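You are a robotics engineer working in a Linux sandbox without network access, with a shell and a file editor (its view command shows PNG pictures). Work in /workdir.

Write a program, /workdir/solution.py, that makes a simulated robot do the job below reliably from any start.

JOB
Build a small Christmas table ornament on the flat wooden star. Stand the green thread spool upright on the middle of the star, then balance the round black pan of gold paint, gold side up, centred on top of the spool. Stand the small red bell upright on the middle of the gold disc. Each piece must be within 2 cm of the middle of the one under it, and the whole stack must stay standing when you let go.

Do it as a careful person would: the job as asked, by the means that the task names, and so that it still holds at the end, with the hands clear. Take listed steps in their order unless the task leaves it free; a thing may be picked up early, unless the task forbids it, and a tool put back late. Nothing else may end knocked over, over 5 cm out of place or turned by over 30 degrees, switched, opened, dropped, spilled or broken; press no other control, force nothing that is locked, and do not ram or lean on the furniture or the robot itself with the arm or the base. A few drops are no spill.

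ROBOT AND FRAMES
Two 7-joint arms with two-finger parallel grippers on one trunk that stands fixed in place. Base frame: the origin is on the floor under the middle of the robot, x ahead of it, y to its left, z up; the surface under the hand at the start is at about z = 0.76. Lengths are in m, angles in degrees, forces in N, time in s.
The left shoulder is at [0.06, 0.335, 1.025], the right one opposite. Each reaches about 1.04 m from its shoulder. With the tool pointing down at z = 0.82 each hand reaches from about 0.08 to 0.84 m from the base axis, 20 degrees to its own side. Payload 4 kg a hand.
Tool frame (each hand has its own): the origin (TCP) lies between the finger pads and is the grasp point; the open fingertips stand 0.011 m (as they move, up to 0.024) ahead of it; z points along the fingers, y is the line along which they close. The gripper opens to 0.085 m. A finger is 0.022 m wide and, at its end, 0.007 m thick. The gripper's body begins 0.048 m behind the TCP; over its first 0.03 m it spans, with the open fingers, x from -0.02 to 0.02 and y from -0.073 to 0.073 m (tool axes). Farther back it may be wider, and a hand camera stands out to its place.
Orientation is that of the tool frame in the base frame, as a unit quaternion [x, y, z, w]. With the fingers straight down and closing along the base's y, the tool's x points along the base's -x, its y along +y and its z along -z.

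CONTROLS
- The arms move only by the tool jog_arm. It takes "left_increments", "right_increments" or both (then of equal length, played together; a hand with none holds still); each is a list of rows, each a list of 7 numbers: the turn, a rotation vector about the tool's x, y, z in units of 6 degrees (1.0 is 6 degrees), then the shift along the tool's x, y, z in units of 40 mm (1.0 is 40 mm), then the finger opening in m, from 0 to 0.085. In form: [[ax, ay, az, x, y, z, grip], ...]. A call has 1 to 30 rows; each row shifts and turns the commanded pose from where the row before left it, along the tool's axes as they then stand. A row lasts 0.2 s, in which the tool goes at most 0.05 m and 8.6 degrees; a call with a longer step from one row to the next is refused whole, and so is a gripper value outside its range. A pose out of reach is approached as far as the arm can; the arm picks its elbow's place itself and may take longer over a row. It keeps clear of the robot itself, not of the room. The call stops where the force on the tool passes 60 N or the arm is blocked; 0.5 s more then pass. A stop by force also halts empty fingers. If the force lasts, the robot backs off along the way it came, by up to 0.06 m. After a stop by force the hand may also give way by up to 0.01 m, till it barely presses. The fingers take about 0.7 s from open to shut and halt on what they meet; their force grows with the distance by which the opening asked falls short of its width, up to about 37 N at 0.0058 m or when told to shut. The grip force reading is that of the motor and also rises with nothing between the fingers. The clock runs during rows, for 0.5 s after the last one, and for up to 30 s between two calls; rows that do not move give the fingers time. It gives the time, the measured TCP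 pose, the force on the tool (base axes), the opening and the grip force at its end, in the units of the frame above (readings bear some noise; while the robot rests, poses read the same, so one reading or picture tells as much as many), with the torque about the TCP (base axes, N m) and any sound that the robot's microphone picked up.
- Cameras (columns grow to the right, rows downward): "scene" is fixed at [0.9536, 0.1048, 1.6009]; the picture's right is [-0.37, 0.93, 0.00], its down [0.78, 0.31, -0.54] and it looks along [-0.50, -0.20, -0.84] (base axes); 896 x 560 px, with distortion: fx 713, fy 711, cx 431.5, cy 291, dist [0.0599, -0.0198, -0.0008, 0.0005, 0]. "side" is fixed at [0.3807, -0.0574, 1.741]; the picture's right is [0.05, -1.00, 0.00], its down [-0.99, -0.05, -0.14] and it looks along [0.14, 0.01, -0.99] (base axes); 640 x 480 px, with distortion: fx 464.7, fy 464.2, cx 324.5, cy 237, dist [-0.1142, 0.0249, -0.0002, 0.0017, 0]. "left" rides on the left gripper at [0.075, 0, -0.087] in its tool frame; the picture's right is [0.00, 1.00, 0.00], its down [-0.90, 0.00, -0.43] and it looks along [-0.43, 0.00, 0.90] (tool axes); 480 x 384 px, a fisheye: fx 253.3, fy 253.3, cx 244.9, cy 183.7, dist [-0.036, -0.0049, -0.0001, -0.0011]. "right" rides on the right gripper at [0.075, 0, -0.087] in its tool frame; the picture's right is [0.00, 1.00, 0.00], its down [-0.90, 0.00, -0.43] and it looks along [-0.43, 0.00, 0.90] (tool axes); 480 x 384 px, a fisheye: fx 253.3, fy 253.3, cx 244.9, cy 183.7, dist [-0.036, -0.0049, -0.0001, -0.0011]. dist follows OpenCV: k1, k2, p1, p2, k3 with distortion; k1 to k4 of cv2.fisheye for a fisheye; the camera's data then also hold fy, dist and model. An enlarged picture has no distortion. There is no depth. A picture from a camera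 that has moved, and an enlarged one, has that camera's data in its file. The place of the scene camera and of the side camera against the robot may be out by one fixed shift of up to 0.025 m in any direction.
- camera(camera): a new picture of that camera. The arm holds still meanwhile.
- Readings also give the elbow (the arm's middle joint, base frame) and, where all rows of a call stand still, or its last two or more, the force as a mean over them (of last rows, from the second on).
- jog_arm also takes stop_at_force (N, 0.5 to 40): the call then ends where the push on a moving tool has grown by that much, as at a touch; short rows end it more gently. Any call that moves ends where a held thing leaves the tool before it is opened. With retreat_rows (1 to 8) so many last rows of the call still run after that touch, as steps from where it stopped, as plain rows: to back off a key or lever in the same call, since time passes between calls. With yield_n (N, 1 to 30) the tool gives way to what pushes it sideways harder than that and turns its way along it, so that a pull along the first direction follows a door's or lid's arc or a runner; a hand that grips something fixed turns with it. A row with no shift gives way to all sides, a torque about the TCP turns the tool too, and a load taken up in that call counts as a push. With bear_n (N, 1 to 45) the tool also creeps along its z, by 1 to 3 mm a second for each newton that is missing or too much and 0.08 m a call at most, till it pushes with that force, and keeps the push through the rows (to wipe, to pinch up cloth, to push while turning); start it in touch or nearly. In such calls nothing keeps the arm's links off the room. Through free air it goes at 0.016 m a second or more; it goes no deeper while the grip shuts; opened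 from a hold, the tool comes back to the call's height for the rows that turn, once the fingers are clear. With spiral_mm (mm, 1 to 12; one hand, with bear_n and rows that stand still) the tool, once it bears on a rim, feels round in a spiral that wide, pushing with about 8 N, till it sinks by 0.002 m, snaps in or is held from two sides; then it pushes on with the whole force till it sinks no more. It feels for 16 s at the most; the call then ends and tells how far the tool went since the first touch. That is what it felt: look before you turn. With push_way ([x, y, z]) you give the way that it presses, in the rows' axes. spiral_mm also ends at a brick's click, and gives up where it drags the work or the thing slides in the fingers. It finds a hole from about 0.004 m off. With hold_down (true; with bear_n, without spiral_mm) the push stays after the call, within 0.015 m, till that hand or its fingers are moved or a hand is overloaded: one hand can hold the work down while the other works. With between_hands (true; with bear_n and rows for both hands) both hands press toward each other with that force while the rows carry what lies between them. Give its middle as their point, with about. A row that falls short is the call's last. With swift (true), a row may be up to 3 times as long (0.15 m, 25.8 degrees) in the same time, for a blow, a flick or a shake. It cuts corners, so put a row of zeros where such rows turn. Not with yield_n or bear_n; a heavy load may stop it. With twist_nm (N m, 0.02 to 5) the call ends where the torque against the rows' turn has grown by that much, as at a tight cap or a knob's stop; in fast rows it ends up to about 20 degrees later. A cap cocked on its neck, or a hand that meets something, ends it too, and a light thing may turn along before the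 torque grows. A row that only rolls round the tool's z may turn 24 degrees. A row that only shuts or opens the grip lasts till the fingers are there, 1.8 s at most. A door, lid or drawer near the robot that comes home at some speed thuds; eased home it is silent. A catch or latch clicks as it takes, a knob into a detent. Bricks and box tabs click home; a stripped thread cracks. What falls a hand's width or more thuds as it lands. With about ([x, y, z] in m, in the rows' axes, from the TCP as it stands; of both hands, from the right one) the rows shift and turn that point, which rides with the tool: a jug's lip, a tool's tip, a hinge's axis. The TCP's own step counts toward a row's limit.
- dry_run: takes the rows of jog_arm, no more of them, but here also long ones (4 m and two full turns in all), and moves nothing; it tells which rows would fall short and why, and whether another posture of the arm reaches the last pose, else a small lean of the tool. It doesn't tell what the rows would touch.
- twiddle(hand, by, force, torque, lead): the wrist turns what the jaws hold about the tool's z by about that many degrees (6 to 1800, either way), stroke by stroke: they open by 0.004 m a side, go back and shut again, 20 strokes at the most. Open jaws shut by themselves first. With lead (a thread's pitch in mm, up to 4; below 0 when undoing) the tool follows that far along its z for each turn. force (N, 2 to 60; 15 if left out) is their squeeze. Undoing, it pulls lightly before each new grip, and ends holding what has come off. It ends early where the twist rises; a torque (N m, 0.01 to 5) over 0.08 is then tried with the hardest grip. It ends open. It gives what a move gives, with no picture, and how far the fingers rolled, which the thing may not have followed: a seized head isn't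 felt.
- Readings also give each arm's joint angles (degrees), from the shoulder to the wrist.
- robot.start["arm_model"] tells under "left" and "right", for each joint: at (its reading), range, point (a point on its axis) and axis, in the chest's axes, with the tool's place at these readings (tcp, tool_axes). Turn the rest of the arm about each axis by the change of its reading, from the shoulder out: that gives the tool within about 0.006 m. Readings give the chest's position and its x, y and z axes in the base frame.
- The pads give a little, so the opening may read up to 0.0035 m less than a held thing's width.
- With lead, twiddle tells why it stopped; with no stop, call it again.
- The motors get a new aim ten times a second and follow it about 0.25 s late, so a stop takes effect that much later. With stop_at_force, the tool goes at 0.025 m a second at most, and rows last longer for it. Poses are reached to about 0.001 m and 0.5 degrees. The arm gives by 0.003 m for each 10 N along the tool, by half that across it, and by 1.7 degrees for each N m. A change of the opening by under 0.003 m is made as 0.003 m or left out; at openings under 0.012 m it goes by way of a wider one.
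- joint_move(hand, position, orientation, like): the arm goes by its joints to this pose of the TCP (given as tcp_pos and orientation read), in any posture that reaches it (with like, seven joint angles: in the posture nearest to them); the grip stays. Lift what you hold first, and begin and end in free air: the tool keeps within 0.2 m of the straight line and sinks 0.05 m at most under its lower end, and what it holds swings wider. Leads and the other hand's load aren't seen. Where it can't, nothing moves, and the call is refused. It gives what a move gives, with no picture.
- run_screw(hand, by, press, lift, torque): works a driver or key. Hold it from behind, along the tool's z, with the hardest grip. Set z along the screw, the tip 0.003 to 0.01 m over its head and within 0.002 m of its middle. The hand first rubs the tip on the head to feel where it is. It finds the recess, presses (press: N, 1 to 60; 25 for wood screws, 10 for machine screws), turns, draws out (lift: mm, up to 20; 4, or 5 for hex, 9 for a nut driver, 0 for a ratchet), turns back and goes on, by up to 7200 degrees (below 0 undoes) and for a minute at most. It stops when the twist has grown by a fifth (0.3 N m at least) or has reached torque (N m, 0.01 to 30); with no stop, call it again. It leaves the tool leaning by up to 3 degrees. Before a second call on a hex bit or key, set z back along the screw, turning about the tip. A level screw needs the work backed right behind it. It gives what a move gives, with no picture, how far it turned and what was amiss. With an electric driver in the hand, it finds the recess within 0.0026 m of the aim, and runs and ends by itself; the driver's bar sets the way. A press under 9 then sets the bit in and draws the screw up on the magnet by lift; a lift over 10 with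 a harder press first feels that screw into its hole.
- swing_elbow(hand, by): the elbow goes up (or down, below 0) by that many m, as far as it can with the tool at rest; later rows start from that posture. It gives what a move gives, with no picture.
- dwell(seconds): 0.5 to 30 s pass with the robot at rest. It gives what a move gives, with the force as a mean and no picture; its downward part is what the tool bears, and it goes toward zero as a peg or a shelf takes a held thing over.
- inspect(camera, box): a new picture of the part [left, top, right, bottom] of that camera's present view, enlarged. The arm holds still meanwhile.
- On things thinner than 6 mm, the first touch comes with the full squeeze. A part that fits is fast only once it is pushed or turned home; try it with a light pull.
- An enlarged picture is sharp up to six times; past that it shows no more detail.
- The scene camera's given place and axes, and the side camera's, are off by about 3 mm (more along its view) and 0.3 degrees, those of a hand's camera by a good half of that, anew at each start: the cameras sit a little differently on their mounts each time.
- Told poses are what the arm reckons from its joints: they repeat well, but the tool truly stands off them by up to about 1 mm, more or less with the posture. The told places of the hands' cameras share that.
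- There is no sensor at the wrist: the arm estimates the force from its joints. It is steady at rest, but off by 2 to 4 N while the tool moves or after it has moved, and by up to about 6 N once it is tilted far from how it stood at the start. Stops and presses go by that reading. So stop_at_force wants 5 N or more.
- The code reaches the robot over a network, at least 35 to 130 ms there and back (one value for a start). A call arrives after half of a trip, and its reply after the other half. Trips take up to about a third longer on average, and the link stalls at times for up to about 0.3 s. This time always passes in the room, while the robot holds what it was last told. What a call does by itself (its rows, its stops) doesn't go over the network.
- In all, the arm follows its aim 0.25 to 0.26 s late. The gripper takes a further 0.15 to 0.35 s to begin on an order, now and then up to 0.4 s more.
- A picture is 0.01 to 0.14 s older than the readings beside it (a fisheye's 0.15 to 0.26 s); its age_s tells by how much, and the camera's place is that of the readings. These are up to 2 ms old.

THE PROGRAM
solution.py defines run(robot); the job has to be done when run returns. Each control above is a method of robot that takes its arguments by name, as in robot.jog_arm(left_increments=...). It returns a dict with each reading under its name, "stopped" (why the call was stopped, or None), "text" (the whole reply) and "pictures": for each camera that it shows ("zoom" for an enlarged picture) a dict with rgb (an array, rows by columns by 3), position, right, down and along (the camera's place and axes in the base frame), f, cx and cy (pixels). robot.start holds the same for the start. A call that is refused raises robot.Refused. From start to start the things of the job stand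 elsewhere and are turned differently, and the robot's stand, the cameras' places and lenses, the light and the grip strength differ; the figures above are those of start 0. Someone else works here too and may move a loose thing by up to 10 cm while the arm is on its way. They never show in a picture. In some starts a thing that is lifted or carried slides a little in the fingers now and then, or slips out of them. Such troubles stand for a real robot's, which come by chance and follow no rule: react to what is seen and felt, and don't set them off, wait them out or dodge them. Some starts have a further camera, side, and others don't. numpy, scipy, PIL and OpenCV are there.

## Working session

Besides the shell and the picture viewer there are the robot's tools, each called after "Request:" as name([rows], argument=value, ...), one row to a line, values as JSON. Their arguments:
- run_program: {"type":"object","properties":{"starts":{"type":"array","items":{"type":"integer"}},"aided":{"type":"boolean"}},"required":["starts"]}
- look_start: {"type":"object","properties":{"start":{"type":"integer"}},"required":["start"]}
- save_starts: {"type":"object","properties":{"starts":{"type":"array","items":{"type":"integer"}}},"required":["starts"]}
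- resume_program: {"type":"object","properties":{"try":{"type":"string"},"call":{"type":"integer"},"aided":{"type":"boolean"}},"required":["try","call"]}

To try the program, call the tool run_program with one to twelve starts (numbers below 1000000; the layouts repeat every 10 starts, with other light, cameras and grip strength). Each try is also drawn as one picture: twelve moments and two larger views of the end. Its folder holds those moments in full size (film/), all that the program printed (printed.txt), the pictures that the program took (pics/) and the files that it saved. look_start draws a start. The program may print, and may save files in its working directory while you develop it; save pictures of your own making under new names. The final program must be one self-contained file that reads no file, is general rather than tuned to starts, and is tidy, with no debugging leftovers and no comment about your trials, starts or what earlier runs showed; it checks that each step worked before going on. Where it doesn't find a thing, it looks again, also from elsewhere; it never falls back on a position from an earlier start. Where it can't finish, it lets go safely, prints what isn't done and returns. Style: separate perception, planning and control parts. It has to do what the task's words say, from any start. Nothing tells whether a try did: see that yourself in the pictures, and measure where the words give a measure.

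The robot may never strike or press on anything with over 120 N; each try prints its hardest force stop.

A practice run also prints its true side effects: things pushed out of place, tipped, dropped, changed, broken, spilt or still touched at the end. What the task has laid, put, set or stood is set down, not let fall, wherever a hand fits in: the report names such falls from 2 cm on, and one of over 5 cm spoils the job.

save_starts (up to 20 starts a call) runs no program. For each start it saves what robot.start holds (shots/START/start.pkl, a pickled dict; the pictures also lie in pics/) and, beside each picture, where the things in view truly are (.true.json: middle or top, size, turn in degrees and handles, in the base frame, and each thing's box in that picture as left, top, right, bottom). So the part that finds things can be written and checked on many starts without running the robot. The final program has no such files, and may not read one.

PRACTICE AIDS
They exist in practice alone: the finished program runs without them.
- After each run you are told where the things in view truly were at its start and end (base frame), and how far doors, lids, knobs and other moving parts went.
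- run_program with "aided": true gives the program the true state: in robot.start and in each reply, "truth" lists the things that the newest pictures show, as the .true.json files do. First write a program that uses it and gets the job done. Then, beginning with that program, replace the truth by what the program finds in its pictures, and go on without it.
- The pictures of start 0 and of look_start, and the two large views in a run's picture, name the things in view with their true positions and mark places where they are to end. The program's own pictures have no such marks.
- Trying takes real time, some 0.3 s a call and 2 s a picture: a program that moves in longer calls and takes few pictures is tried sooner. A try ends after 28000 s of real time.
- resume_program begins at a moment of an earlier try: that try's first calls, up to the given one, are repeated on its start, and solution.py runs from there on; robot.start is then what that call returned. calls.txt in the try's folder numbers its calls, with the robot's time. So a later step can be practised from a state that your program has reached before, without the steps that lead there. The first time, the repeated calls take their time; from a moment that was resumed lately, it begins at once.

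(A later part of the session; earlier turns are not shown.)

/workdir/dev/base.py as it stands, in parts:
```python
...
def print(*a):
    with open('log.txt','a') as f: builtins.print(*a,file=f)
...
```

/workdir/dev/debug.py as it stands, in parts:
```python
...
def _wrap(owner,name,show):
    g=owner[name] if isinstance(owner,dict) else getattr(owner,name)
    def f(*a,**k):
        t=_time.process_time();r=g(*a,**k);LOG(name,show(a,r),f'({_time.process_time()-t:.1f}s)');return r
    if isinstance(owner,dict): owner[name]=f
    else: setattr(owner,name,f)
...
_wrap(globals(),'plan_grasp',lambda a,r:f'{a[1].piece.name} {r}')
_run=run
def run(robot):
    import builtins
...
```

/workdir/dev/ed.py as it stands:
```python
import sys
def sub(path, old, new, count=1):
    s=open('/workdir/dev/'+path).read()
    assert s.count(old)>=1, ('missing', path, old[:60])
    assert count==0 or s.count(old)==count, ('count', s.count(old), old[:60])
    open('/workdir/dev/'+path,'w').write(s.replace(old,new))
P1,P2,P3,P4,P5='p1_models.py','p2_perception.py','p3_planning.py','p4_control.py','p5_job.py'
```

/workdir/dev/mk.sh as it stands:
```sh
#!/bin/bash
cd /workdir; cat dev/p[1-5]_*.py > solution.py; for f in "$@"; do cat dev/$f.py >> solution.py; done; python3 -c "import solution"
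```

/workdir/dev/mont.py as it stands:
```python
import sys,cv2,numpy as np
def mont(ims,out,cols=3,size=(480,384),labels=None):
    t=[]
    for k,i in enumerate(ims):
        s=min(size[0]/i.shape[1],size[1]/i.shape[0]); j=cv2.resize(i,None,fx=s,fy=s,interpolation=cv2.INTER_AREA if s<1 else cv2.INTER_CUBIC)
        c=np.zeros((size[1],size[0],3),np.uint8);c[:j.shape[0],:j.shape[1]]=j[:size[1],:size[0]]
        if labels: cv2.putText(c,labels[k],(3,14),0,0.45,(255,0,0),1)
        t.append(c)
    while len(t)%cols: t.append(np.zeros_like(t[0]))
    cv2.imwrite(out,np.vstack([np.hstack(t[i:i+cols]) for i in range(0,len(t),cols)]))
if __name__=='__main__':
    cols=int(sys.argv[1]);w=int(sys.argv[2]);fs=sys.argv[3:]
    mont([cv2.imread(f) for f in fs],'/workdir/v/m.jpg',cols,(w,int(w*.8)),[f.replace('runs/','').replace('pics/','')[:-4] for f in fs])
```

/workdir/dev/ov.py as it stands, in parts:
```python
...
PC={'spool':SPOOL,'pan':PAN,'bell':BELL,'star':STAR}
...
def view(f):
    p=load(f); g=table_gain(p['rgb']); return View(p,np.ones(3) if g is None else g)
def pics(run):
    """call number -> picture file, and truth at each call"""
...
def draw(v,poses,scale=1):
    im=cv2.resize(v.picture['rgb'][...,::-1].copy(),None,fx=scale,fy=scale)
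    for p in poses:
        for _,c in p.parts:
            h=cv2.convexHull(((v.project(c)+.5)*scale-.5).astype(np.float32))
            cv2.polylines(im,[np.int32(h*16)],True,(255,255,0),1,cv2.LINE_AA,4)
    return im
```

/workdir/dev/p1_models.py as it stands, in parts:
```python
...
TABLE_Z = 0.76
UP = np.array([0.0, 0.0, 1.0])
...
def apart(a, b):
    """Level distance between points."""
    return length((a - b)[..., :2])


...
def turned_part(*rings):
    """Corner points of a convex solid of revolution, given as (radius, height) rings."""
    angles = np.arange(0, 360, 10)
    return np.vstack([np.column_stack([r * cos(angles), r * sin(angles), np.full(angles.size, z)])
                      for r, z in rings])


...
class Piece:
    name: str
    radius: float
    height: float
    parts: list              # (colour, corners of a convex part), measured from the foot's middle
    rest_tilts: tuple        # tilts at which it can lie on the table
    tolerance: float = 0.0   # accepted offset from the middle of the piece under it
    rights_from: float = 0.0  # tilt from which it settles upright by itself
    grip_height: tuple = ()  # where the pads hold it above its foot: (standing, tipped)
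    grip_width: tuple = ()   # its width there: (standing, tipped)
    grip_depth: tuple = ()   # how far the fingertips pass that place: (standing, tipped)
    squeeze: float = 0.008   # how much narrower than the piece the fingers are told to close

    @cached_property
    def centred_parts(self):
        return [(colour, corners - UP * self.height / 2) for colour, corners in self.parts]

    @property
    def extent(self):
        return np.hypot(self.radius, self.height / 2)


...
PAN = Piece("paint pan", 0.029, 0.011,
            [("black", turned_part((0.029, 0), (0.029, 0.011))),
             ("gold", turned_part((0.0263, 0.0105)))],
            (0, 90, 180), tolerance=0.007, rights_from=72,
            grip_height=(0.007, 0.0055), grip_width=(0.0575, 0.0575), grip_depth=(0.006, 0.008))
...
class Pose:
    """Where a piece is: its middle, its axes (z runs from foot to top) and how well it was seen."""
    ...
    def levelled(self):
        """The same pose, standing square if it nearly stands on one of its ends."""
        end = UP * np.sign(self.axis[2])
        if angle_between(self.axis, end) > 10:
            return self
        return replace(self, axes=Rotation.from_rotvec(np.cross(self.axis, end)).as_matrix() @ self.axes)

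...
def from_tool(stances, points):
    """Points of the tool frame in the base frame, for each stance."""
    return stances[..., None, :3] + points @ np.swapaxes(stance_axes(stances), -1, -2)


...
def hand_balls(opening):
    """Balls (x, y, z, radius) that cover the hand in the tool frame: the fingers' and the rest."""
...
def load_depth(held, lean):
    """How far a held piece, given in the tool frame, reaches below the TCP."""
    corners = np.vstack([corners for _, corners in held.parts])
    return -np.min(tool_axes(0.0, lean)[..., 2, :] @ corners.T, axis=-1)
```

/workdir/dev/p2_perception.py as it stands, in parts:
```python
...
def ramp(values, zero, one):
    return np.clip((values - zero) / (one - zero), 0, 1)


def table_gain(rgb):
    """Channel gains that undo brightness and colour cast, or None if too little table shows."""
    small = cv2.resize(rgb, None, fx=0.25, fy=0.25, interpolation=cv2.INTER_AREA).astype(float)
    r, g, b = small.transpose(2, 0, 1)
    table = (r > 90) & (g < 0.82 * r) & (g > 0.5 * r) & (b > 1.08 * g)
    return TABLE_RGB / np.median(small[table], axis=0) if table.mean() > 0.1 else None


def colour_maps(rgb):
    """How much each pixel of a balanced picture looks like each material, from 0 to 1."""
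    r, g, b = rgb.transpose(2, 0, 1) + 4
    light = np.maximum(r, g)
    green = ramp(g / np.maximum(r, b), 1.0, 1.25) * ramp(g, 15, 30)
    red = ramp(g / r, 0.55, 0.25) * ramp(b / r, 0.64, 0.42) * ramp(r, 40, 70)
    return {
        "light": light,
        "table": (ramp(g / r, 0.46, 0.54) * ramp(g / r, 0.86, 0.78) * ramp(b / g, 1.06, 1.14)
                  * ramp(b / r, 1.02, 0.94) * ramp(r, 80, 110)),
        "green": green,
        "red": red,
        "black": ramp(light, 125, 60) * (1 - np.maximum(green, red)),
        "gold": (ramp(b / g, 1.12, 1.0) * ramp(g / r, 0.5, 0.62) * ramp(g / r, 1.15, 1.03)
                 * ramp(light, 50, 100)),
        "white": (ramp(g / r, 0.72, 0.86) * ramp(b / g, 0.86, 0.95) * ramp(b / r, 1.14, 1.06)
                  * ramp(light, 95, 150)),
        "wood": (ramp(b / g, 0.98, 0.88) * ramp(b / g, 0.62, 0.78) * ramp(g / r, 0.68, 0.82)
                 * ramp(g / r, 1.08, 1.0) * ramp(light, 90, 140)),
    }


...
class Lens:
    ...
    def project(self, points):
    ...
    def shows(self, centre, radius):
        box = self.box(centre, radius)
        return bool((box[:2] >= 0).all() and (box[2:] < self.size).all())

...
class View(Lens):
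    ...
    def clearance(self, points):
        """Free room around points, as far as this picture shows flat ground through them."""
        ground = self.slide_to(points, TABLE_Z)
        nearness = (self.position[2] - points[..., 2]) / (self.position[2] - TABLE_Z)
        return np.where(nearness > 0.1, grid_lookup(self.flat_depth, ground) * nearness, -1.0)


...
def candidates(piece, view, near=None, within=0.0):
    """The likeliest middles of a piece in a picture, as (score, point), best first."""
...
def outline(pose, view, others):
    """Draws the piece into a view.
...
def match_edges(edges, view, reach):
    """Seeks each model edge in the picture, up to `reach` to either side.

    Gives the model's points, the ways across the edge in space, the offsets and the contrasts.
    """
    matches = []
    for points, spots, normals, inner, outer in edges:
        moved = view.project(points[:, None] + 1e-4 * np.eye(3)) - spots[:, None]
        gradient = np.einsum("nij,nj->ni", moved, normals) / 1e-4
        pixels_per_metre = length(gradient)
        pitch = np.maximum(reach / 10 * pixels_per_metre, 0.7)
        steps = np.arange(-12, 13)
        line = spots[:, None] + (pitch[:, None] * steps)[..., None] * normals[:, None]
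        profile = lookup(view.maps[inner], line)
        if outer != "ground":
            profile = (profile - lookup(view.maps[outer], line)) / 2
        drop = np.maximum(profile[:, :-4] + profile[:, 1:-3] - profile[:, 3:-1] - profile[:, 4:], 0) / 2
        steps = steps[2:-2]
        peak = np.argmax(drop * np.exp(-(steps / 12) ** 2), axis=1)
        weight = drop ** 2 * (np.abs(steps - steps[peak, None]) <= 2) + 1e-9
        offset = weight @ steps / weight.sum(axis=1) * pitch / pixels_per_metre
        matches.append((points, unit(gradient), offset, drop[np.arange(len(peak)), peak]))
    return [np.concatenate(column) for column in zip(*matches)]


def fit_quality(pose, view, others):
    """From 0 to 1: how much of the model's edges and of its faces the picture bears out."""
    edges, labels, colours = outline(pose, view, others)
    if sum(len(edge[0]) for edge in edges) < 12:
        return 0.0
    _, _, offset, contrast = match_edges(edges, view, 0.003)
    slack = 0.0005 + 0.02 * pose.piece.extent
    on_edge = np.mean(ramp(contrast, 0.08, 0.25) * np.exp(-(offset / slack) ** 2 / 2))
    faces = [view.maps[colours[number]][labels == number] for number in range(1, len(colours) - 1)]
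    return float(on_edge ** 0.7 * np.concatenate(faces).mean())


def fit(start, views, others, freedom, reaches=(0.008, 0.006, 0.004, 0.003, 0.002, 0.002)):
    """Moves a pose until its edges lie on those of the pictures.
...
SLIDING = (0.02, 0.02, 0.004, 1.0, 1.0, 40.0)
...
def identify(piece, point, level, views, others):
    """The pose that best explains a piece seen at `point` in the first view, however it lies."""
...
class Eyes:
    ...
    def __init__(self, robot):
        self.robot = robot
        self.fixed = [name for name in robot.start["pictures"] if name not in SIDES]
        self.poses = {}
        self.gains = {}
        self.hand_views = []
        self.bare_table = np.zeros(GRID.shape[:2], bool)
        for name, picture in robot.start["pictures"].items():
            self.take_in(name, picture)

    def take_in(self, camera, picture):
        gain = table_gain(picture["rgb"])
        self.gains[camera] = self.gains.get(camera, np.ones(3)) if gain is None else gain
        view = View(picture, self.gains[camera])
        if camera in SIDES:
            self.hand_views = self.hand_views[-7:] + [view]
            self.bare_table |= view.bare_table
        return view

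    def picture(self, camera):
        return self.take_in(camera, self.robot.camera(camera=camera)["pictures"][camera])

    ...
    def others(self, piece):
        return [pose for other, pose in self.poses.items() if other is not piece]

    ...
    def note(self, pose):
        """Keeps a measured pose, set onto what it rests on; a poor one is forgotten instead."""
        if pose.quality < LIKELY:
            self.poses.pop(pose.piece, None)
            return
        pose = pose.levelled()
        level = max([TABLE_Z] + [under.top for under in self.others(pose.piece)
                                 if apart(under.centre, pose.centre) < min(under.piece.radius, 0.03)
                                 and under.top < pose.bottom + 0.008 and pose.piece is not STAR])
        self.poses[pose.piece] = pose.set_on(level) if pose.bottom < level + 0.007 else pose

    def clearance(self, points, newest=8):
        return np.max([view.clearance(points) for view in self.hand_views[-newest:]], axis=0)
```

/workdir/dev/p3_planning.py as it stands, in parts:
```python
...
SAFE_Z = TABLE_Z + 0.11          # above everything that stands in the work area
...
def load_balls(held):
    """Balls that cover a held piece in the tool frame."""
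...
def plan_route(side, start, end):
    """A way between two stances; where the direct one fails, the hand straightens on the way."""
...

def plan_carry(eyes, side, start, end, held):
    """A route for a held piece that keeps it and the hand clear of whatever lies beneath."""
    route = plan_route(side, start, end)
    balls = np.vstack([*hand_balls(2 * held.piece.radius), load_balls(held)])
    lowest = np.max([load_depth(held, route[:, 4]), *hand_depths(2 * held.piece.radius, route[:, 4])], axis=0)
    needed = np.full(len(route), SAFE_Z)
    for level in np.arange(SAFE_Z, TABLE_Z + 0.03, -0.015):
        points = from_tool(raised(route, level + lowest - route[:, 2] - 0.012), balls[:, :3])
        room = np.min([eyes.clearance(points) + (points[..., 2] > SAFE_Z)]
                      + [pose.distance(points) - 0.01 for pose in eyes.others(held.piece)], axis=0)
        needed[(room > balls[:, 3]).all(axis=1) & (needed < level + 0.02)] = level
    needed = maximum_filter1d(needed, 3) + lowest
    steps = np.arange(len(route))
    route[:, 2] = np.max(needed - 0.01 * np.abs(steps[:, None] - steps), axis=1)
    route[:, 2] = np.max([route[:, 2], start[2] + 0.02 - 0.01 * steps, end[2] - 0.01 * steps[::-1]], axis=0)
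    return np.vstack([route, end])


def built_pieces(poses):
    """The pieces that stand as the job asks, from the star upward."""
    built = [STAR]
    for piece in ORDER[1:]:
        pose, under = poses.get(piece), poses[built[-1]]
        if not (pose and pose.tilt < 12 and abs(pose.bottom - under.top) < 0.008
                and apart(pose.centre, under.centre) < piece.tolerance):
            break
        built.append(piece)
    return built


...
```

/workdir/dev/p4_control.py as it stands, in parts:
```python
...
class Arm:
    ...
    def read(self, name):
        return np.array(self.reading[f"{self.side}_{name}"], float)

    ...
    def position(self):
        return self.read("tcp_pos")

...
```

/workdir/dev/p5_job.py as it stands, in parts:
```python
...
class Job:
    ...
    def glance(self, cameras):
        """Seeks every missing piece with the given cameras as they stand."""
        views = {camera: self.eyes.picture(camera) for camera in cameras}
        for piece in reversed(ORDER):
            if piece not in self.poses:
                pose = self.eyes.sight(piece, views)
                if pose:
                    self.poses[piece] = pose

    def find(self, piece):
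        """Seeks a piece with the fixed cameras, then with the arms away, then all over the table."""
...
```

```bash
cd /workdir && ls runs/009_start0/film runs/009_start0; grep -E "^\[ (79|80) " runs/009_start0/log.txt | cut -c1-250; grep -vE "inspect|camera|recognise|check_spool" runs/009_start9/log.txt | sed -E 's/ q \[.*\] ey [-0-9.]+//; s/ +/ /g' | grep -E "^\[1[2-6]" | cut -c1-150 | head -60
```

```text
runs/009_start0:
calls.txt
film
film.png
log.txt
pics
printed.txt
solution.py

runs/009_start0/film:
00_0s.png
01_14s.png
02_26s.png
03_38s.png
04_58s.png
05_74s.png
06_86s.png
07_105s.png
08_123s.png
09_142s.png
10_161s.png
11_180s.png
[ 79   105]     jog_a r 12 [0.6711, -0.0864, 0.8925] w 0.0573 36.3 Fz -0.6 q [20, 51, -2, 54, 3, 69, -11] ey -0.2179  
[ 79   105]       truth pan [0.672, -0.087, 0.869] 1
[ 80   108]     jog_a r 12 [0.4775, 0.0293, 0.8676] w 0.0495 0.1 Fz 0.1 q [34, 39, -10, 85, 8, 51, -5] ey -0.1842 stopped in row 12 (right hand): the held thing left the tool; the commanded 
[ 80   108]       truth spool [0.353, 0.159, 0.708] 176
[ 80   108]       truth pan [0.375, 0.078, 0.744] 56
[ 80   108] PRINT Looking again: the paint pan slipped out of the fingers
[120 162] jog_a r 12 [0.5528, -0.2035, 0.8918] w 0.0576 25.3 Fz 1.7 
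[120 162] truth pan [0.552, -0.204, 0.875] 0
[121 163] jog_a r 4 [0.6062, -0.1873, 0.8647] w 0.0576 24.9 Fz 4.4 
[121 163] truth pan [0.606, -0.188, 0.848] 0
[122 163] recheck spool c=[ 0.6272 -0.1665 0.7865] tilt=0 hd=118 bot=0.7649 q=0.87 err=[ 0.2 -0.5 -0.5] ttilt=1 moved=[-1.3 0.5 -0. ] (0.1s)
[123 163] recheck pan c=[ 0.6045 -0.1887 0.8471] tilt=1 hd=22 bot=0.8408 q=0.79 err=[-0.5 -0.7 -0.9] ttilt=0 moved=[-2.4 -1.7 -1.1] (0.0s)
[124 164] jog_a r 2 [0.629, -0.1664, 0.8653] w 0.0576 25.4 Fz 2.7 
[124 164] truth pan [0.629, -0.167, 0.849] 2
[125 165] jog_a r 1 [0.6291, -0.1659, 0.8468] w 0.0576 25.6 Fz 3.9 
[125 165] truth pan [0.629, -0.166, 0.83] 1
[126 166] jog_a r 2 [0.628, -0.1664, 0.8375] w 0.0576 25.4 Fz 4.0 
[126 166] truth pan [0.628, -0.167, 0.821] 1
[127 169] jog_a r 14 [0.6289, -0.1664, 0.8304] w 0.0576 25.2 Fz 6.3 stopped in row 12 (right hand): TOUCH 
[127 169] truth pan [0.629, -0.167, 0.814] 1
[127 169] set_down [ 0.6287 -0.1661 0.8314 16.5422 -3.4935] sunk=0.0006 touched=True dz=-0.0010 (0.0s)
[128 171] jog_a r 2 [0.6289, -0.1664, 0.8305] w 0.0768 0.1 Fz 5.4 
[128 171] truth spool [0.627, -0.169, 0.787] 1
[128 171] truth star [0.629, -0.169, 0.763] 0
[128 171] truth pan [0.628, -0.169, 0.814] 1
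[129 172] jog_a r 3 [0.6289, -0.1659, 0.8953] w 0.0768 0.0 Fz 3.0 
[129 172] truth spool [0.627, -0.176, 0.787] 0
[129 172] truth star [0.629, -0.175, 0.763] 0
[129 172] truth pan [0.628, -0.176, 0.814] 0
[129 172] stack True (0.2s)
[130 173] jog_a r 4 [0.6758, -0.0793, 0.892] w 0.0852 0.1 Fz 2.0 
[134 176] jog_a r 8 [0.7137, -0.2171, 0.895] w 0.0852 0.1 Fz 2.4 
[136 176] plan_grasp bell Grasp(cost=np.float64(1.1108114755974694), side='right', stance=array([ 0.4214, 0.0221, 0.7875, 22.1122, 5. ]), width=0.0155
[137 180] jog_a r 7 [0.5227, 0.0227, 0.8943] w 0.0852 0.0 Fz 3.4 
[140 182] jog_a r 8 [0.4219, 0.1226, 0.8944] w 0.0852 0.0 Fz 1.2 
[142 182] plan_grasp bell Grasp(cost=np.float64(0.0), side='right', stance=array([ 0.4342, 0.0346, 0.7881, 44.6416, 0. ]), width=0.0155) (0.5s)
[143 185] jog_a r 5 [0.4344, 0.034, 0.8941] w 0.04 0.1 Fz 3.5 
[144 186] jog_a r 3 [0.4338, 0.035, 0.8327] w 0.04 0.1 Fz 4.6 
[145 188] jog_a r 8 [0.434, 0.0345, 0.7967] w 0.04 0.0 Fz 1.9 
[146 188] recheck bell c=[0.4347 0.0353 0.7689] tilt=0 hd=-149 bot=0.7599 q=0.91 err=[ 1.7 0.3 -0.1] ttilt=0 moved=[ 0.4 0.7 -0.1] (0.1s)
[147 190] jog_a r 6 [0.4343, 0.035, 0.7876] w 0.04 0.1 Fz 3.9 
[148 192] jog_a r 2 [0.4337, 0.0342, 0.7881] w 0.0156 9.4 Fz 2.9 
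[149 196] jog_a r 12 [0.5393, -0.0707, 0.8975] w 0.0156 9.6 Fz 4.5 
[149 196] truth bell [0.539, -0.071, 0.879] 0
[150 197] jog_a r 6 [0.5989, -0.1684, 0.8823] w 0.0156 10.1 Fz 2.5 
[150 197] truth bell [0.599, -0.168, 0.863] 0
[151 197] recheck pan c=[ 0.6284 -0.176 0.8139] tilt=0 hd=35 bot=0.8083 q=0.93 err=[0.4 0. 0.9] ttilt=0 moved=[0.4 0.5 0.4] (0.0s)
[152 197] recheck bell c=[ 0.6002 -0.1681 0.8638] tilt=2 hd=22 bot=0.8543 q=0.53 err=[ 1.2 -0.1 0.8] ttilt=0 moved=[0.6 0. 0.6] (0.0s)
[153 199] jog_a r 2 [0.6264, -0.1771, 0.8822] w 0.0156 10.2 Fz 2.3 
[153 199] truth bell [0.627, -0.177, 0.863] 3
[154 200] jog_a r 1 [0.6266, -0.1756, 0.8631] w 0.0156 9.9 Fz 3.2 
[154 200] truth bell [0.627, -0.175, 0.844] 3
[155 201] jog_a r 2 [0.6258, -0.1767, 0.8536] w 0.0156 10.1 Fz 2.9 
[155 201] truth bell [0.626, -0.177, 0.835] 3
[156 204] jog_a r 15 [0.6263, -0.1765, 0.8469] w 0.0156 10.1 Fz 3.5 stopped in row 13 (right hand): TOUCH 
[156 204] truth bell [0.627, -0.176, 0.828] 0
[156 204] set_down [ 0.6263 -0.1766 0.8465 15.6282 2.3148] sunk=-0.0010 touched=True dz=0.0004 (0.0s)
[157 205] jog_a r 2 [0.6263, -0.1765, 0.8469] w 0.04 0.1 Fz 2.4 
[158 206] jog_a r 3 [0.6257, -0.1768, 0.8949] w 0.04 0.0 Fz 2.3 
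[158 206] stack True (0.2s)
[159 208] jog_a r 2 [0.6862, -0.1598, 0.8936] w 0.0852 0.0 Fz 1.0 
[162 211] jog_a r 8 [0.6781, -0.2631, 0.8954] w 0.0852 0.1 Fz 3.8 
[164 211] PRINT The ornament stands.
[165 215] jog_a r 9 [0.3294, -0.3336, 1.0003] w 0.0852 0.0 Fz 1.9 
```

```bash
cd /workdir/dev && python3 - <<'E'
from ed import *
sub(P1,'squeeze: float = 0.008 ','squeeze: float = 0.004 ')
s=open(P3).read()
a=s.index('def plan_carry');b=s.index('def built_pieces')
s=s[:a]+'''def carrying_height(eyes, stances, held):
    """The least tool height at each stance that keeps hand and load clear of what lies beneath."""
    balls = np.vstack([*hand_balls(2 * held.piece.radius), load_balls(held)])
    points, radii = from_tool(stances, balls[:, :3]), balls[:, 3]
    ground = np.full(points.shape[:-1], SAFE_Z)
    for level in TABLE_Z + np.arange(0.09, 0.01, -0.015):
        ground[eyes.clearance(points * [1, 1, 0] + UP * level, newest=20) > radii + 0.002] = level + 0.015
    for pose in eyes.others(held.piece):
        doubt = 0.008 if pose.piece in eyes.measured else 0.04
        over = apart(points, pose.centre) < pose.piece.extent + radii + doubt
        ground[over] = np.maximum(ground[over], pose.top + 0.015)
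    return stances[..., 2] + np.max(ground + radii - points[..., 2], axis=-1)


def plan_carry(eyes, side, start, end, held):
    """A route for a held piece: first straight up, then no higher than it has to be."""
    route = plan_route(side, start, end)
    needed = maximum_filter1d(carrying_height(eyes, route, held), 3)
    needed[[0, -1]] = np.maximum(needed[[0, -1]], [start[2], end[2]])
    steps = np.arange(len(route))
    route[:, 2] = np.max(needed - 0.01 * np.abs(steps[:, None] - steps), axis=1)
    return np.vstack([route, end])


'''+s[b:]
open(P3,'w').write(s)
sub(P2,'self.hand_views[-7:] + [view]','self.hand_views[-19:] + [view]')
sub(P2,'''        self.gains = {}
''','''        self.measured = set()       # pieces whose pose comes from close by
        self.gains = {}
''')
sub(P2,'''        pose = pose.levelled()
        level = max(''','''        self.measured.add(pose.piece)
        pose = pose.levelled()
        level = max(''')
sub(P5,'''                if pose:
                    self.poses[piece] = pose
''','''                if pose:
                    self.poses[piece] = pose
                    self.eyes.measured.discard(piece)
''')
sub('debug.py','''_run=run
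''','''_wrap(globals(),'plan_carry',lambda a,r:f'n={len(r)} from {r[0,:2]} to {r[-1]} clear={np.round(1000*(r[:,2]-TABLE_Z-load_depth(a[4],r[:,4]))).astype(int)[::2]}')
_run=run
''')
E
cd .. && dev/mk.sh debug
```

```text
(no output)
```

Request:
run_program(starts=[0,9], aided=true)

```text
start 0: the program ran to its end; ended at 732 s after 580 calls; force stops 0; side effects: none; picture: runs/010_start0/film.png
truly, at the start (base frame, m): thread spool middle [0.716, 0.105, 0.781], turned -147.0 degrees; wooden star middle [0.448, 0.084, 0.762], turned 33.0 degrees; gold paint pan middle [0.767, -0.194, 0.766], turned 148.0 degrees; bell ornament middle [0.53, -0.099, 0.769], turned 8.0 degrees; gift tag middle [0.72, -0.21, 0.76], its own corners [[0.673, -0.184, 0.76], [0.678, -0.244, 0.76], [0.767, -0.236, 0.76], [0.762, -0.176, 0.76]], 100% lying open
truly, at the end (base frame, m): thread spool middle [0.449, 0.08, 0.786], turned -147.0 degrees; wooden star middle [0.448, 0.085, 0.762], turned 33.0 degrees; gold paint pan middle [0.45, 0.081, 0.813], turned -161.0 degrees; bell ornament middle [0.561, 0.2, 0.769], turned 11.0 degrees
truly, parts that move: ink pad lid turns from 0 (shut) to 150 (open) degrees: -0 at the start, -0 to -0 on the way, -0 at the end
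Looking again: the bell slipped out of the fingers
Looking again: the bell slipped out of the fingers
Not done: too many tries went wrong

start 9: the program ran to its end; ended at 131 s after 101 calls; force stops 0; side effects: none; picture: runs/010_start9/film.png
truly, at the start (base frame, m): thread spool middle [0.563, 0.086, 0.781], turned 5.0 degrees; wooden star middle [0.628, -0.165, 0.763], turned -115.0 degrees; gold paint pan middle [0.339, -0.211, 0.765], turned -76.0 degrees; bell ornament middle [0.433, 0.035, 0.769], turned 72.0 degrees; gift tag middle [0.62, -0.21, 0.76], its own corners [[0.573, -0.184, 0.76], [0.578, -0.244, 0.76], [0.667, -0.236, 0.76], [0.662, -0.176, 0.76]], 100% lying open; gift tag middle [0.615, -0.305, 0.76], its own corners [[0.574, -0.27, 0.76], [0.567, -0.329, 0.76], [0.656, -0.34, 0.76], [0.663, -0.281, 0.76]], 100% lying open; creasing pen middle [0.66, -0.024, 0.765], turned 6.0 degrees; paper burnisher middle [0.652, -0.085, 0.763], turned -4.0 degrees; ink pad lid middle [0.624, -0.43, 0.777], turned to -0.0 degrees (shut 0.0, open 150.0); ink pad middle [0.625, -0.43, 0.767], turned -90.0 degrees; striped card middle [0.725, 0.255, 0.76], its own corners [[0.575, 0.364, 0.76], [0.573, 0.15, 0.76], [0.87, 0.146, 0.76], [0.872, 0.361, 0.76]], 100% lying open
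truly, at the end (base frame, m): thread spool middle [0.624, -0.166, 0.786], turned -79.0 degrees; wooden star middle [0.628, -0.169, 0.762], turned -117.0 degrees; gold paint pan middle [0.626, -0.165, 0.813], turned -62.0 degrees; bell ornament middle [0.626, -0.166, 0.828], turned 42.0 degrees; gift tag middle [0.615, -0.305, 0.76], its own corners [[0.574, -0.27, 0.76], [0.567, -0.329, 0.76], [0.656, -0.34, 0.76], [0.663, -0.281, 0.76]], 100% lying open; ink pad lid middle [0.624, -0.43, 0.777], turned to -0.0 degrees (shut 0.0, open 150.0); ink pad middle [0.625, -0.43, 0.767], turned -90.0 degrees; gift tag middle [0.62, -0.211, 0.76], its own corners [[0.573, -0.184, 0.76], [0.577, -0.244, 0.76], [0.667, -0.237, 0.76], [0.662, -0.177, 0.76]], 100% lying open; bonbon charm middle [0.654, 0.44, 0.763], turned -117.0 degrees
truly, parts that move: ink pad lid turns from 0 (shut) to 150 (open) degrees: -0 at the start, -0 to -0 on the way, -0 at the end
The ornament stands.
```

```bash
cd /workdir && cat > dev/lj.sh <<'E'
#!/bin/bash
# log between two call numbers, with moves
awk -v a=$2 -v b=$3 '{n=substr($0,2,4)+0; if(n>=a&&n<=b)print}' /workdir/runs/$1/log.txt | grep -vE "inspect|camera|check_spool" | sed -E 's/ q \[.*\] ey [-0-9.]+//; s/np.float64//; s/Grasp\(cost=\(([0-9]+\.[0-9]).*\), side/\1 /; s/stance=array//; s/, width=.*//; s/stopped in row ([0-9]+) \([a-z ]+\):/@\1/; s/ +/ /g' | cut -c1-190
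E
chmod +x dev/lj.sh; grep -E "plan_carry" runs/010_start9/log.txt | cut -c1-200;  grep -E "truth star" runs/010_start9/log.txt; dev/lj.sh 010_start0 0 175 | grep -E "plan_carry|PRINT|left the|truth bell|recheck|set_down|stack|put_a|plan_grasp bell" | tail -52
```

```text
[ 25    36] plan_carry n=18 from [0.5637 0.0866] to [ 0.5713 -0.1352  0.8536 21.3406  0.0134] clear=[90 80 60 43 43 60 60 50 47] (0.0s)
[ 55    73] plan_carry n=21 from [ 0.3421 -0.2109] to [  0.5996  -0.1703   0.8667  16.9725 -14.8154] clear=[30 30 30 30 30 30 30 43 63 73 83] (0.0s)
[ 84   109] plan_carry n=20 from [0.435  0.0355] to [ 0.5987 -0.1544  0.8822 18.533  -0.2306] clear=[45 45 30 30 30 30 40 60 74 94] (0.0s)
[  0     0]       truth star [0.628, -0.165, 0.763] 0
[ 93   122]       truth star [0.628, -0.169, 0.762] 0
[ 29 39] recheck spool c=[0.4665 0.1484 0.8258] tilt=0 hd=-132 bot=0.8043 q=0.74 err=[-1.5 0.4 -0.2] ttilt=0 moved=[ 0.4 -0.4 -0. ] (0.1s)
[ 33 46] set_down [ 0.4467 0.0817 0.8111 -33.2274 9.8 ] sunk=-0.0000 touched=True dz=-0.0001 (0.0s)
[ 35 49] stack True (0.2s)
[ 52 70] recheck pan c=[ 0.7664 -0.1932 0.7654] tilt=0 hd=-19 bot=0.7599 q=0.81 err=[-0.6 0.8 -0.6] ttilt=0 moved=[-0.6 -0.2 -0.1] (0.0s)
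[ 54 74] plan_carry n=27 from [ 0.7665 -0.1925] to [ 0.4765 0.0279 0.8655 41.0667 4.9318] clear=[30 30 32 45 45 45 35 30 30 30 33 53 73 83] (0.0s)
[ 57 79] recheck spool c=[0.4488 0.0799 0.7863] tilt=0 hd=-16 bot=0.7648 q=0.85 err=[-0.2 -0.1 0.3] ttilt=0 moved=[ 1.9 -0.4 -0.2] (0.0s)
[ 58 79] recheck pan c=[0.4749 0.0287 0.8421] tilt=2 hd=51 bot=0.8354 q=0.72 err=[-2.1 -0.3 -2.9] ttilt=0 moved=[-1.9 0.2 -6.6] (0.0s)
[ 63 88] set_down [ 0.4487 0.0797 0.8372 46.8532 7.3666] sunk=0.0055 touched=True dz=-0.0033 (0.0s)
[ 65 91] stack True (0.2s)
[ 72 95] plan_grasp bell 1.5 ='left', ([ 0.5443, -0.1053, 0.7869, -57.2771, 0. ])
[ 79 106] plan_grasp bell 1.2 ='left', ([ 0.5278, -0.0994, 0.7881, 9.6184, 0. ])
[ 83 113] recheck bell c=[ 0.5289 -0.0997 0.769 ] tilt=0 hd=-160 bot=0.7600 q=0.93 err=[-1.1 -0.7 -0. ] ttilt=0 moved=[ 1.1 -0.3 -0. ] (0.0s)
[ 85 117] plan_carry n=20 from [ 0.5276 -0.0992] to [ 0.4641 0.1398 0.8822 -25.7814 -0.0096] clear=[60 50 30 30 34 54 74 74 74 94] (0.0s)
[ 86 120] truth bell [0.498, 0.069, 0.842] 2
[ 87 122] truth bell [0.466, 0.139, 0.863] 2
[ 88 122] recheck pan c=[0.4487 0.0811 0.8138] tilt=0 hd=19 bot=0.8082 q=0.68 err=[-1.3 0.1 0.8] ttilt=0 moved=[-0. -0.7 0.3] (0.1s)
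[ 90 122] stack False (0.9s)
[ 90 122] plan_carry n=11 from [0.4644 0.1393] to [ 0.5599 0.2 0.8182 -15.1096 0. ] clear=[95 75 55 35 30 30] (0.1s)
[ 91 125] jog_a l 7 [0.5552, 0.1966, 0.8172] w 0.012 0.1 Fz 0.2 @7 the held thing left the tool; the commanded p 
[ 91 125] truth bell [0.527, 0.168, 0.769] 0
[ 91 125] PRINT Looking again: the bell slipped out of the fingers
[105 132] plan_grasp bell 1.6 ='left', ([ 0.5408, 0.1627, 0.7867, -49.7116, 0. ])
[111 143] plan_grasp bell 0.0 ='left', ([ 0.5258, 0.1679, 0.7881, -34.7391, 0. ])
[115 150] recheck bell c=[0.5253 0.1685 0.769 ] tilt=0 hd=140 bot=0.7600 q=0.88 err=[-1.7 0.5 -0. ] ttilt=0 moved=[-0.5 0.6 -0. ] (0.1s)
[117 154] plan_carry n=10 from [0.5256 0.1673] to [ 0.4651 0.1384 0.8823 -25.8861 0.3624] clear=[30 34 54 74 94] (0.0s)
[118 156] truth bell [0.465, 0.139, 0.863] 0
[119 156] recheck pan c=[0.448 0.0804 0.8137] tilt=0 hd=20 bot=0.8082 q=0.69 err=[-2. -0.6 0.7] ttilt=0 moved=[-1.4 -0.2 0.2] (0.0s)
[121 156] stack False (0.8s)
[121 156] plan_carry n=11 from [0.4648 0.1384] to [ 0.5603 0.1999 0.8184 -15.1096 0. ] clear=[94 74 54 34 30 30] (0.1s)
[122 159] truth bell [0.561, 0.201, 0.799] 0
[123 160] truth bell [0.561, 0.2, 0.784] 0
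[124 161] truth bell [0.561, 0.2, 0.777] 0
[125 163] truth bell [0.561, 0.2, 0.769] 0
[125 163] set_down [ 0.5603 0.1999 0.7884 -15.1096 0. ] sunk=0.0000 touched=True dz=-0.0001 (0.0s)
[127 167] put_aside None (0.2s)
[134 171] plan_grasp bell 0.0 ='left', ([ 0.5598, 0.1998, 0.7882, -15.1389, 0. ])
[140 181] plan_grasp bell 0.0 ='left', ([ 0.5596, 0.1993, 0.7881, -15.1924, 0. ])
[144 187] recheck bell c=[0.5594 0.1997 0.769 ] tilt=0 hd=158 bot=0.7600 q=0.92 err=[-1.6 -0.3 -0. ] ttilt=0 moved=[-0.2 0.3 -0. ] (0.1s)
[146 191] plan_carry n=12 from [0.5584 0.1992] to [ 0.4638 0.1395 0.8818 -25.8374 -0. ] clear=[30 30 34 54 74 94] (0.0s)
[147 193] truth bell [0.465, 0.14, 0.861] 2
[148 193] recheck pan c=[0.4486 0.0812 0.8138] tilt=0 hd=21 bot=0.8082 q=0.68 err=[-1.4 0.2 0.8] ttilt=0 moved=[-0.6 0.3 0.3] (0.0s)
[150 193] stack False (0.8s)
[150 193] plan_carry n=11 from [0.4636 0.1402] to [ 0.5589 0.2003 0.8178 -15.1096 0. ] clear=[94 74 54 34 30 30] (0.1s)
[151 196] truth bell [0.562, 0.2, 0.797] 2
[152 197] truth bell [0.56, 0.2, 0.782] 2
[153 198] truth bell [0.562, 0.2, 0.774] 2
[154 200] truth bell [0.561, 0.2, 0.77] 2
[155 202] set_down [ 0.5589 0.2003 0.7878 -15.1096 0. ] sunk=0.0000 touched=True dz=0.0026 (0.0s)
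[157 205] put_aside None (0.1s)
[164 210] plan_grasp bell 0.0 ='left', ([ 0.5607, 0.1998, 0.7882, -15.1103, 0. ])
[170 220] plan_grasp bell 0.0 ='left', ([ 0.561 , 0.1992, 0.7881, -15.1644, 0. ])
[174 226] recheck bell c=[0.5604 0.1996 0.769 ] tilt=0 hd=151 bot=0.7600 q=0.92 err=[-1.6 -0.4 -0. ] ttilt=0 moved=[-0.6 0.4 -0. ] (0.0s)
```

```bash
cd /workdir && dev/lj.sh 010_start0 88 90; cd dev; python3 - <<'E'
from ov import *
P,T=pics('010_start0')
mont([cv2.imread(P[k]) for k in (88,89,90)],'/workdir/v/m.jpg',3,(480,420))
E
```

```text
[ 88 122] recheck pan c=[0.4487 0.0811 0.8138] tilt=0 hd=19 bot=0.8082 q=0.68 err=[-1.3 0.1 0.8] ttilt=0 moved=[-0. -0.7 0.3] (0.1s)
[ 90 122] recognise 1v pan c=[0.4488 0.0812 0.8163] tilt=58 hd=18 bot=0.7888 q=0.85 err=[-1.2 0.2 3.3] ttilt=0 (0.4s)
[ 90 122] stack False (0.9s)
[ 90 122] plan_carry n=11 from [0.4644 0.1393] to [ 0.5599 0.2 0.8182 -15.1096 0. ] clear=[95 75 55 35 30 30] (0.1s)
```

View /workdir/v/m.jpg

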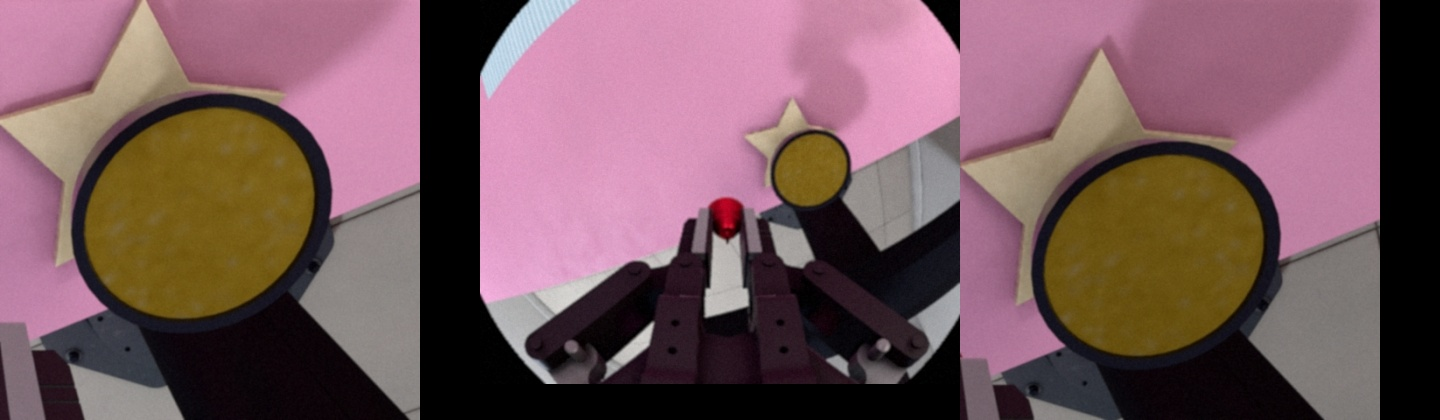

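```bash
cd /workdir && dev/lj.sh 010_start9 86 101; grep -c . runs/009_start9/log.txt; grep -E "truth star" runs/009_start*/log.txt
```

```text
[ 86 114] jog_a r 3 [0.5973, -0.1559, 0.8822] w 0.0156 9.8 Fz 3.5 
[ 86 114] truth bell [0.596, -0.156, 0.863] 0
[ 87 114] recheck pan c=[ 0.6271 -0.1633 0.8139] tilt=0 hd=38 bot=0.8083 q=0.93 err=[ 1.1 -1.3 0.9] ttilt=0 moved=[ 0.3 -0.8 0.4] (0.1s)
[ 88 114] recheck bell c=[ 0.5968 -0.1566 0.8632] tilt=1 hd=50 bot=0.8540 q=0.51 err=[ 0.8 -0.6 0.2] ttilt=0 moved=[ 0.1 -0.5 0.2] (0.0s)
[ 89 115] jog_a r 2 [0.6266, -0.162, 0.8812] w 0.0156 9.8 Fz 2.7 
[ 89 115] truth bell [0.625, -0.163, 0.862] 1
[ 90 116] jog_a r 1 [0.6282, -0.1635, 0.8635] w 0.0156 9.6 Fz 4.3 
[ 90 116] truth bell [0.627, -0.164, 0.844] 2
[ 91 117] jog_a r 2 [0.6273, -0.1635, 0.8544] w 0.0156 9.4 Fz 3.0 
[ 91 117] truth bell [0.626, -0.164, 0.835] 1
[ 92 120] jog_a r 15 [0.6282, -0.1629, 0.8471] w 0.0156 10.3 Fz 4.5 @12 TOUCH 
[ 92 120] truth bell [0.627, -0.163, 0.828] 0
[ 92 120] set_down [ 0.6274 -0.1632 0.8471 16.843 1.0905] sunk=-0.0003 touched=True dz=0.0000 (0.0s)
[ 93 122] jog_a r 2 [0.6272, -0.1635, 0.8471] w 0.04 0.0 Fz 3.1 
[ 93 122] truth spool [0.624, -0.166, 0.786] 0
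[ 93 122] truth star [0.628, -0.169, 0.762] 0
[ 93 122] truth pan [0.626, -0.165, 0.813] 0
[ 93 122] truth bell [0.626, -0.166, 0.828] 0
[ 94 123] jog_a r 3 [0.6274, -0.1636, 0.8943] w 0.04 0.2 Fz 1.8 
[ 94 123] stack True (0.2s)
[ 95 125] jog_a r 2 [0.6842, -0.148, 0.8943] w 0.0852 0.1 Fz 2.5 
[ 98 126] jog_a r 5 [0.5905, -0.2988, 0.8943] w 0.0852 0.0 Fz 3.2 
[100 126] recognise 2v bell c=[ 0.6252 -0.1668 0.8259] tilt=1 hd=157 bot=0.8168 q=0.90 err=[-0.8 -0.8 -2.1] ttilt=0 (0.0s)
[100 126] recognise 2v pan c=[ 0.6257 -0.1656 0.813 ] tilt=1 hd=19 bot=0.8070 q=0.83 err=[-0.3 -0.6 -0. ] ttilt=0 (0.7s)
[100 126] recognise 2v spool c=[ 0.6238 -0.1663 0.7851] tilt=0 hd=73 bot=0.7635 q=0.86 err=[-0.2 -0.3 -0.9] ttilt=0 (0.4s)
[100 126] recognise 2v star c=[ 0.6236 -0.1678 0.7613] tilt=0 hd=-47 bot=0.7585 q=0.90 err=[-0.6 -0.8 -0.7] ttilt=0 (0.3s)
[100 126] PRINT The ornament stands.
[101 130] jog_a r 7 [0.3309, -0.3354, 1.0015] w 0.0852 0.0 Fz 3.3 
263
runs/009_start0/log.txt:[  0     0]       truth star [0.448, 0.084, 0.762] 0
runs/009_start2/log.txt:[  0     0]       truth star [0.525, -0.031, 0.762] 0
runs/009_start3/log.txt:[  0     0]       truth star [0.705, -0.148, 0.763] 0
runs/009_start5/log.txt:[  0     0]       truth star [0.661, -0.175, 0.763] 0
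runs/009_start6/log.txt:[  0     0]       truth star [0.658, 0.239, 0.763] 0
runs/009_start7/log.txt:[  0     0]       truth star [0.573, 0.197, 0.762] 0
runs/009_start8/log.txt:[  0     0]       truth star [0.597, -0.217, 0.763] 0
runs/009_start9/log.txt:[  0     0]       truth star [0.628, -0.165, 0.763] 0
runs/009_start9/log.txt:[128   171]       truth star [0.629, -0.169, 0.763] 0
runs/009_start9/log.txt:[129   172]       truth star [0.629, -0.175, 0.763] 0
```

```bash
cd /workdir/dev && python3 - <<'E'
from ed import *
# pan with a mirroring side
sub(P1,'''            [("black", turned_part((0.029, 0), (0.029, 0.011))),
             ("gold"''','''            [("black", turned_part((0.029, 0))),
             ("gloss", turned_part((0.029, 0), (0.029, 0.011))),
             ("black", turned_part((0.029, 0.011))),
             ("gold"''')
sub(P2,'''    return {
        "light": light,''','''    black = ramp(light, 125, 60) * (1 - np.maximum(green, red))
    return {
        "light": light,''')
sub(P2,'''        "black": ramp(light, 125, 60) * (1 - np.maximum(green, red)),
''','''        "black": black,
        "gloss": black,
''')
sub(P2,'''        if outer != "ground":''','''        if outer not in ("ground", "gloss"):''')
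sub(P2,'''    """From 0 to 1: how much of the model's edges and of its faces the picture bears out."""
    edges, labels, colours = outline(pose, view, others)
''','''    """From 0 to 1: how much of the model's edges and of its faces the picture bears out.

    A glossy face is not judged, since it may look black or mirror the table.
    """
    edges, labels, colours = outline(pose, view, others)
    edges = [edge for edge in edges if "gloss" not in edge[3:]]
''')
sub(P2,'''    faces = [view.maps[colours[number]][labels == number] for number in range(1, len(colours) - 1)]
''','''    faces = [view.maps[colour][labels == number] for number, colour in enumerate(colours[1:-1], 1)
             if colour != "gloss"]
''')
E
cat > t3.py <<'E'
from ov import *
import time
for run in sys.argv[2:]:
    P,T=pics(run);k=sys.argv[1];out=[]
    for n,f in P.items():
        if 'zoom' not in f or n>135: continue
        v=view(f);c,t=T[n][k]
        if v.shows(c,PC[k].extent+.012) and c[2]<.815:
            others=[Pose(PC[o],T[n][o][0],np.eye(3)) for o in PC if o!=k and o!='star']
            cand=candidates(PC[k],v,c,.05)
            p=identify(PC[k],c if v.position[2]<1.2 or not cand else cand[0][1],c[2]-PC[k].height/2,[v],others)
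            out.append(f"{n}{'F' if v.position[2]>1.2 else ''}:{p.quality:.2f}/{p.tilt:.0f}/{t:.0f}/{1000*apart(p.centre,c):.0f}")
    print(run,*out)
E
python3 t3.py pan 010_start0 009_start{2,3,5,6,7,8,9}
```

```text
010_start0 11F:0.95/2/0/13 45:0.81/1/0/1 48:0.75/2/0/3 52:0.92/1/0/1 69:0.92/0/0/2 88:0.95/58/0/1 90:0.94/58/0/1 97:0.87/95/0/1 101:0.54/2/0/2 119:0.95/58/0/2 121:0.95/58/0/1 134:0.54/2/0/1
009_start2 11F:0.95/2/0/15 47:0.96/1/0/2 51:0.91/1/0/1 66:0.95/0/2/1 69:0.58/2/2/6 100:0.94/1/2/1 111:0.94/0/2/1
009_start3 12F:0.96/3/0/14 47:0.95/0/0/3 50:0.68/1/0/8 54:0.94/1/0/1 69:0.63/1/1/7 72:0.85/1/1/0 87:0.95/1/1/1 97:0.81/1/1/1 100:0.94/0/1/1
009_start5 12F:0.94/1/0/23 46:0.95/0/0/2 53:0.93/1/0/2 71:0.62/2/2/4 86:0.96/1/2/3 99:0.89/0/2/3
009_start6 11F:0.92/0/0/18 48:0.92/0/0/3 51:0.88/1/0/2 55:0.89/1/0/2 72:0.66/3/1/12 76:0.92/0/1/2 108:0.94/1/1/1 119:0.92/1/1/2 123:0.91/1/1/3
009_start7 11F:0.93/2/0/23 46:0.94/0/0/4 49:0.77/3/0/9 53:0.91/1/0/2 69:0.94/0/2/1 88:0.93/0/2/2 99:0.93/1/2/1 102:0.84/2/2/2
009_start8 12F:0.93/1/0/15 44:0.94/0/0/4 47:0.69/3/0/3 51:0.93/1/0/3 85:0.94/1/2/3
009_start9 11F:0.92/2/0/16 70:0.93/1/0/2 73:0.94/1/0/3 83F:0.93/2/0/16 86:0.94/1/0/2 89:0.72/1/0/2 93:0.92/1/0/2 107F:0.94/2/0/16 110:0.94/1/0/1 113:0.87/1/0/2 117:0.93/1/0/1 133:0.83/1/0/2
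```

```bash
cd /workdir/dev && cat > t4.py <<'E'
from ov import *
ims=[];k='pan'
for run,n in (('010_start0',101),('009_start2',69),('009_start3',50),('009_start6',72),('009_start8',47),('010_start0',88)):
    P,T=pics(run);v=view(P[n]);c,t=T[n][k]
    p=fit(Pose(PAN,c,np.eye(3)),[v],[],SLIDING);print(p.quality,p.centre-c)
    ims.append(draw(v,[p]))
    ims.append(np.uint8(255*np.dstack([v.maps['black'],v.maps['gold'],0*v.maps['gold']])))
    g=table_gain(v.picture['rgb'])
    rim=v.project(c+UP*.0055+turned_part((.0277,0))).astype(int)
    print('  rim',np.median(v.picture['rgb'][rim[:,1],rim[:,0]],0)*g,'gold',v.picture['rgb'][tuple(v.project(c+UP*.0055).astype(int)[::-1])]*g)
mont(ims,'/workdir/v/m.jpg',4,(330,330))
E
python3 t4.py
```

```text
0.5234484424746084 [-0.00149557  0.00411019 -0.00213068]
  rim [149.69072165 122.98148148 116.62721893] gold [282.37113402 248.11111111 203.43195266]
0.5577135368086608 [-0.00370376  0.00363689  0.00155324]
  rim [139.9078341  126.38513514 126.91011236] gold [257.51152074 224.35810811 175.95505618]
0.6808997962076476 [-0.00413264  0.00597796  0.00368914]
  rim [157.89473684 121.69642857 128.33333333] gold [262.10526316 217.5        161.11111111]
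0.6473511927947112 [ 0.00840403 -0.00814608  0.01127005]
  rim [100.20942408  85.52734375  86.03773585] gold [279.89528796 253.75       223.01886792]
0.6706772343530768 [-0.0020466   0.00228681 -0.00023761]
  rim [131.30890052 122.51937984 126.58064516] gold [263.76963351 227.05426357 182.32258065]
0.8139663903346394 [0.0001403  0.00063132 0.00290174]
  rim [27.93650794 23.97637795 27.39130435] gold [140.84656085 105.03937008  25.71428571]
```

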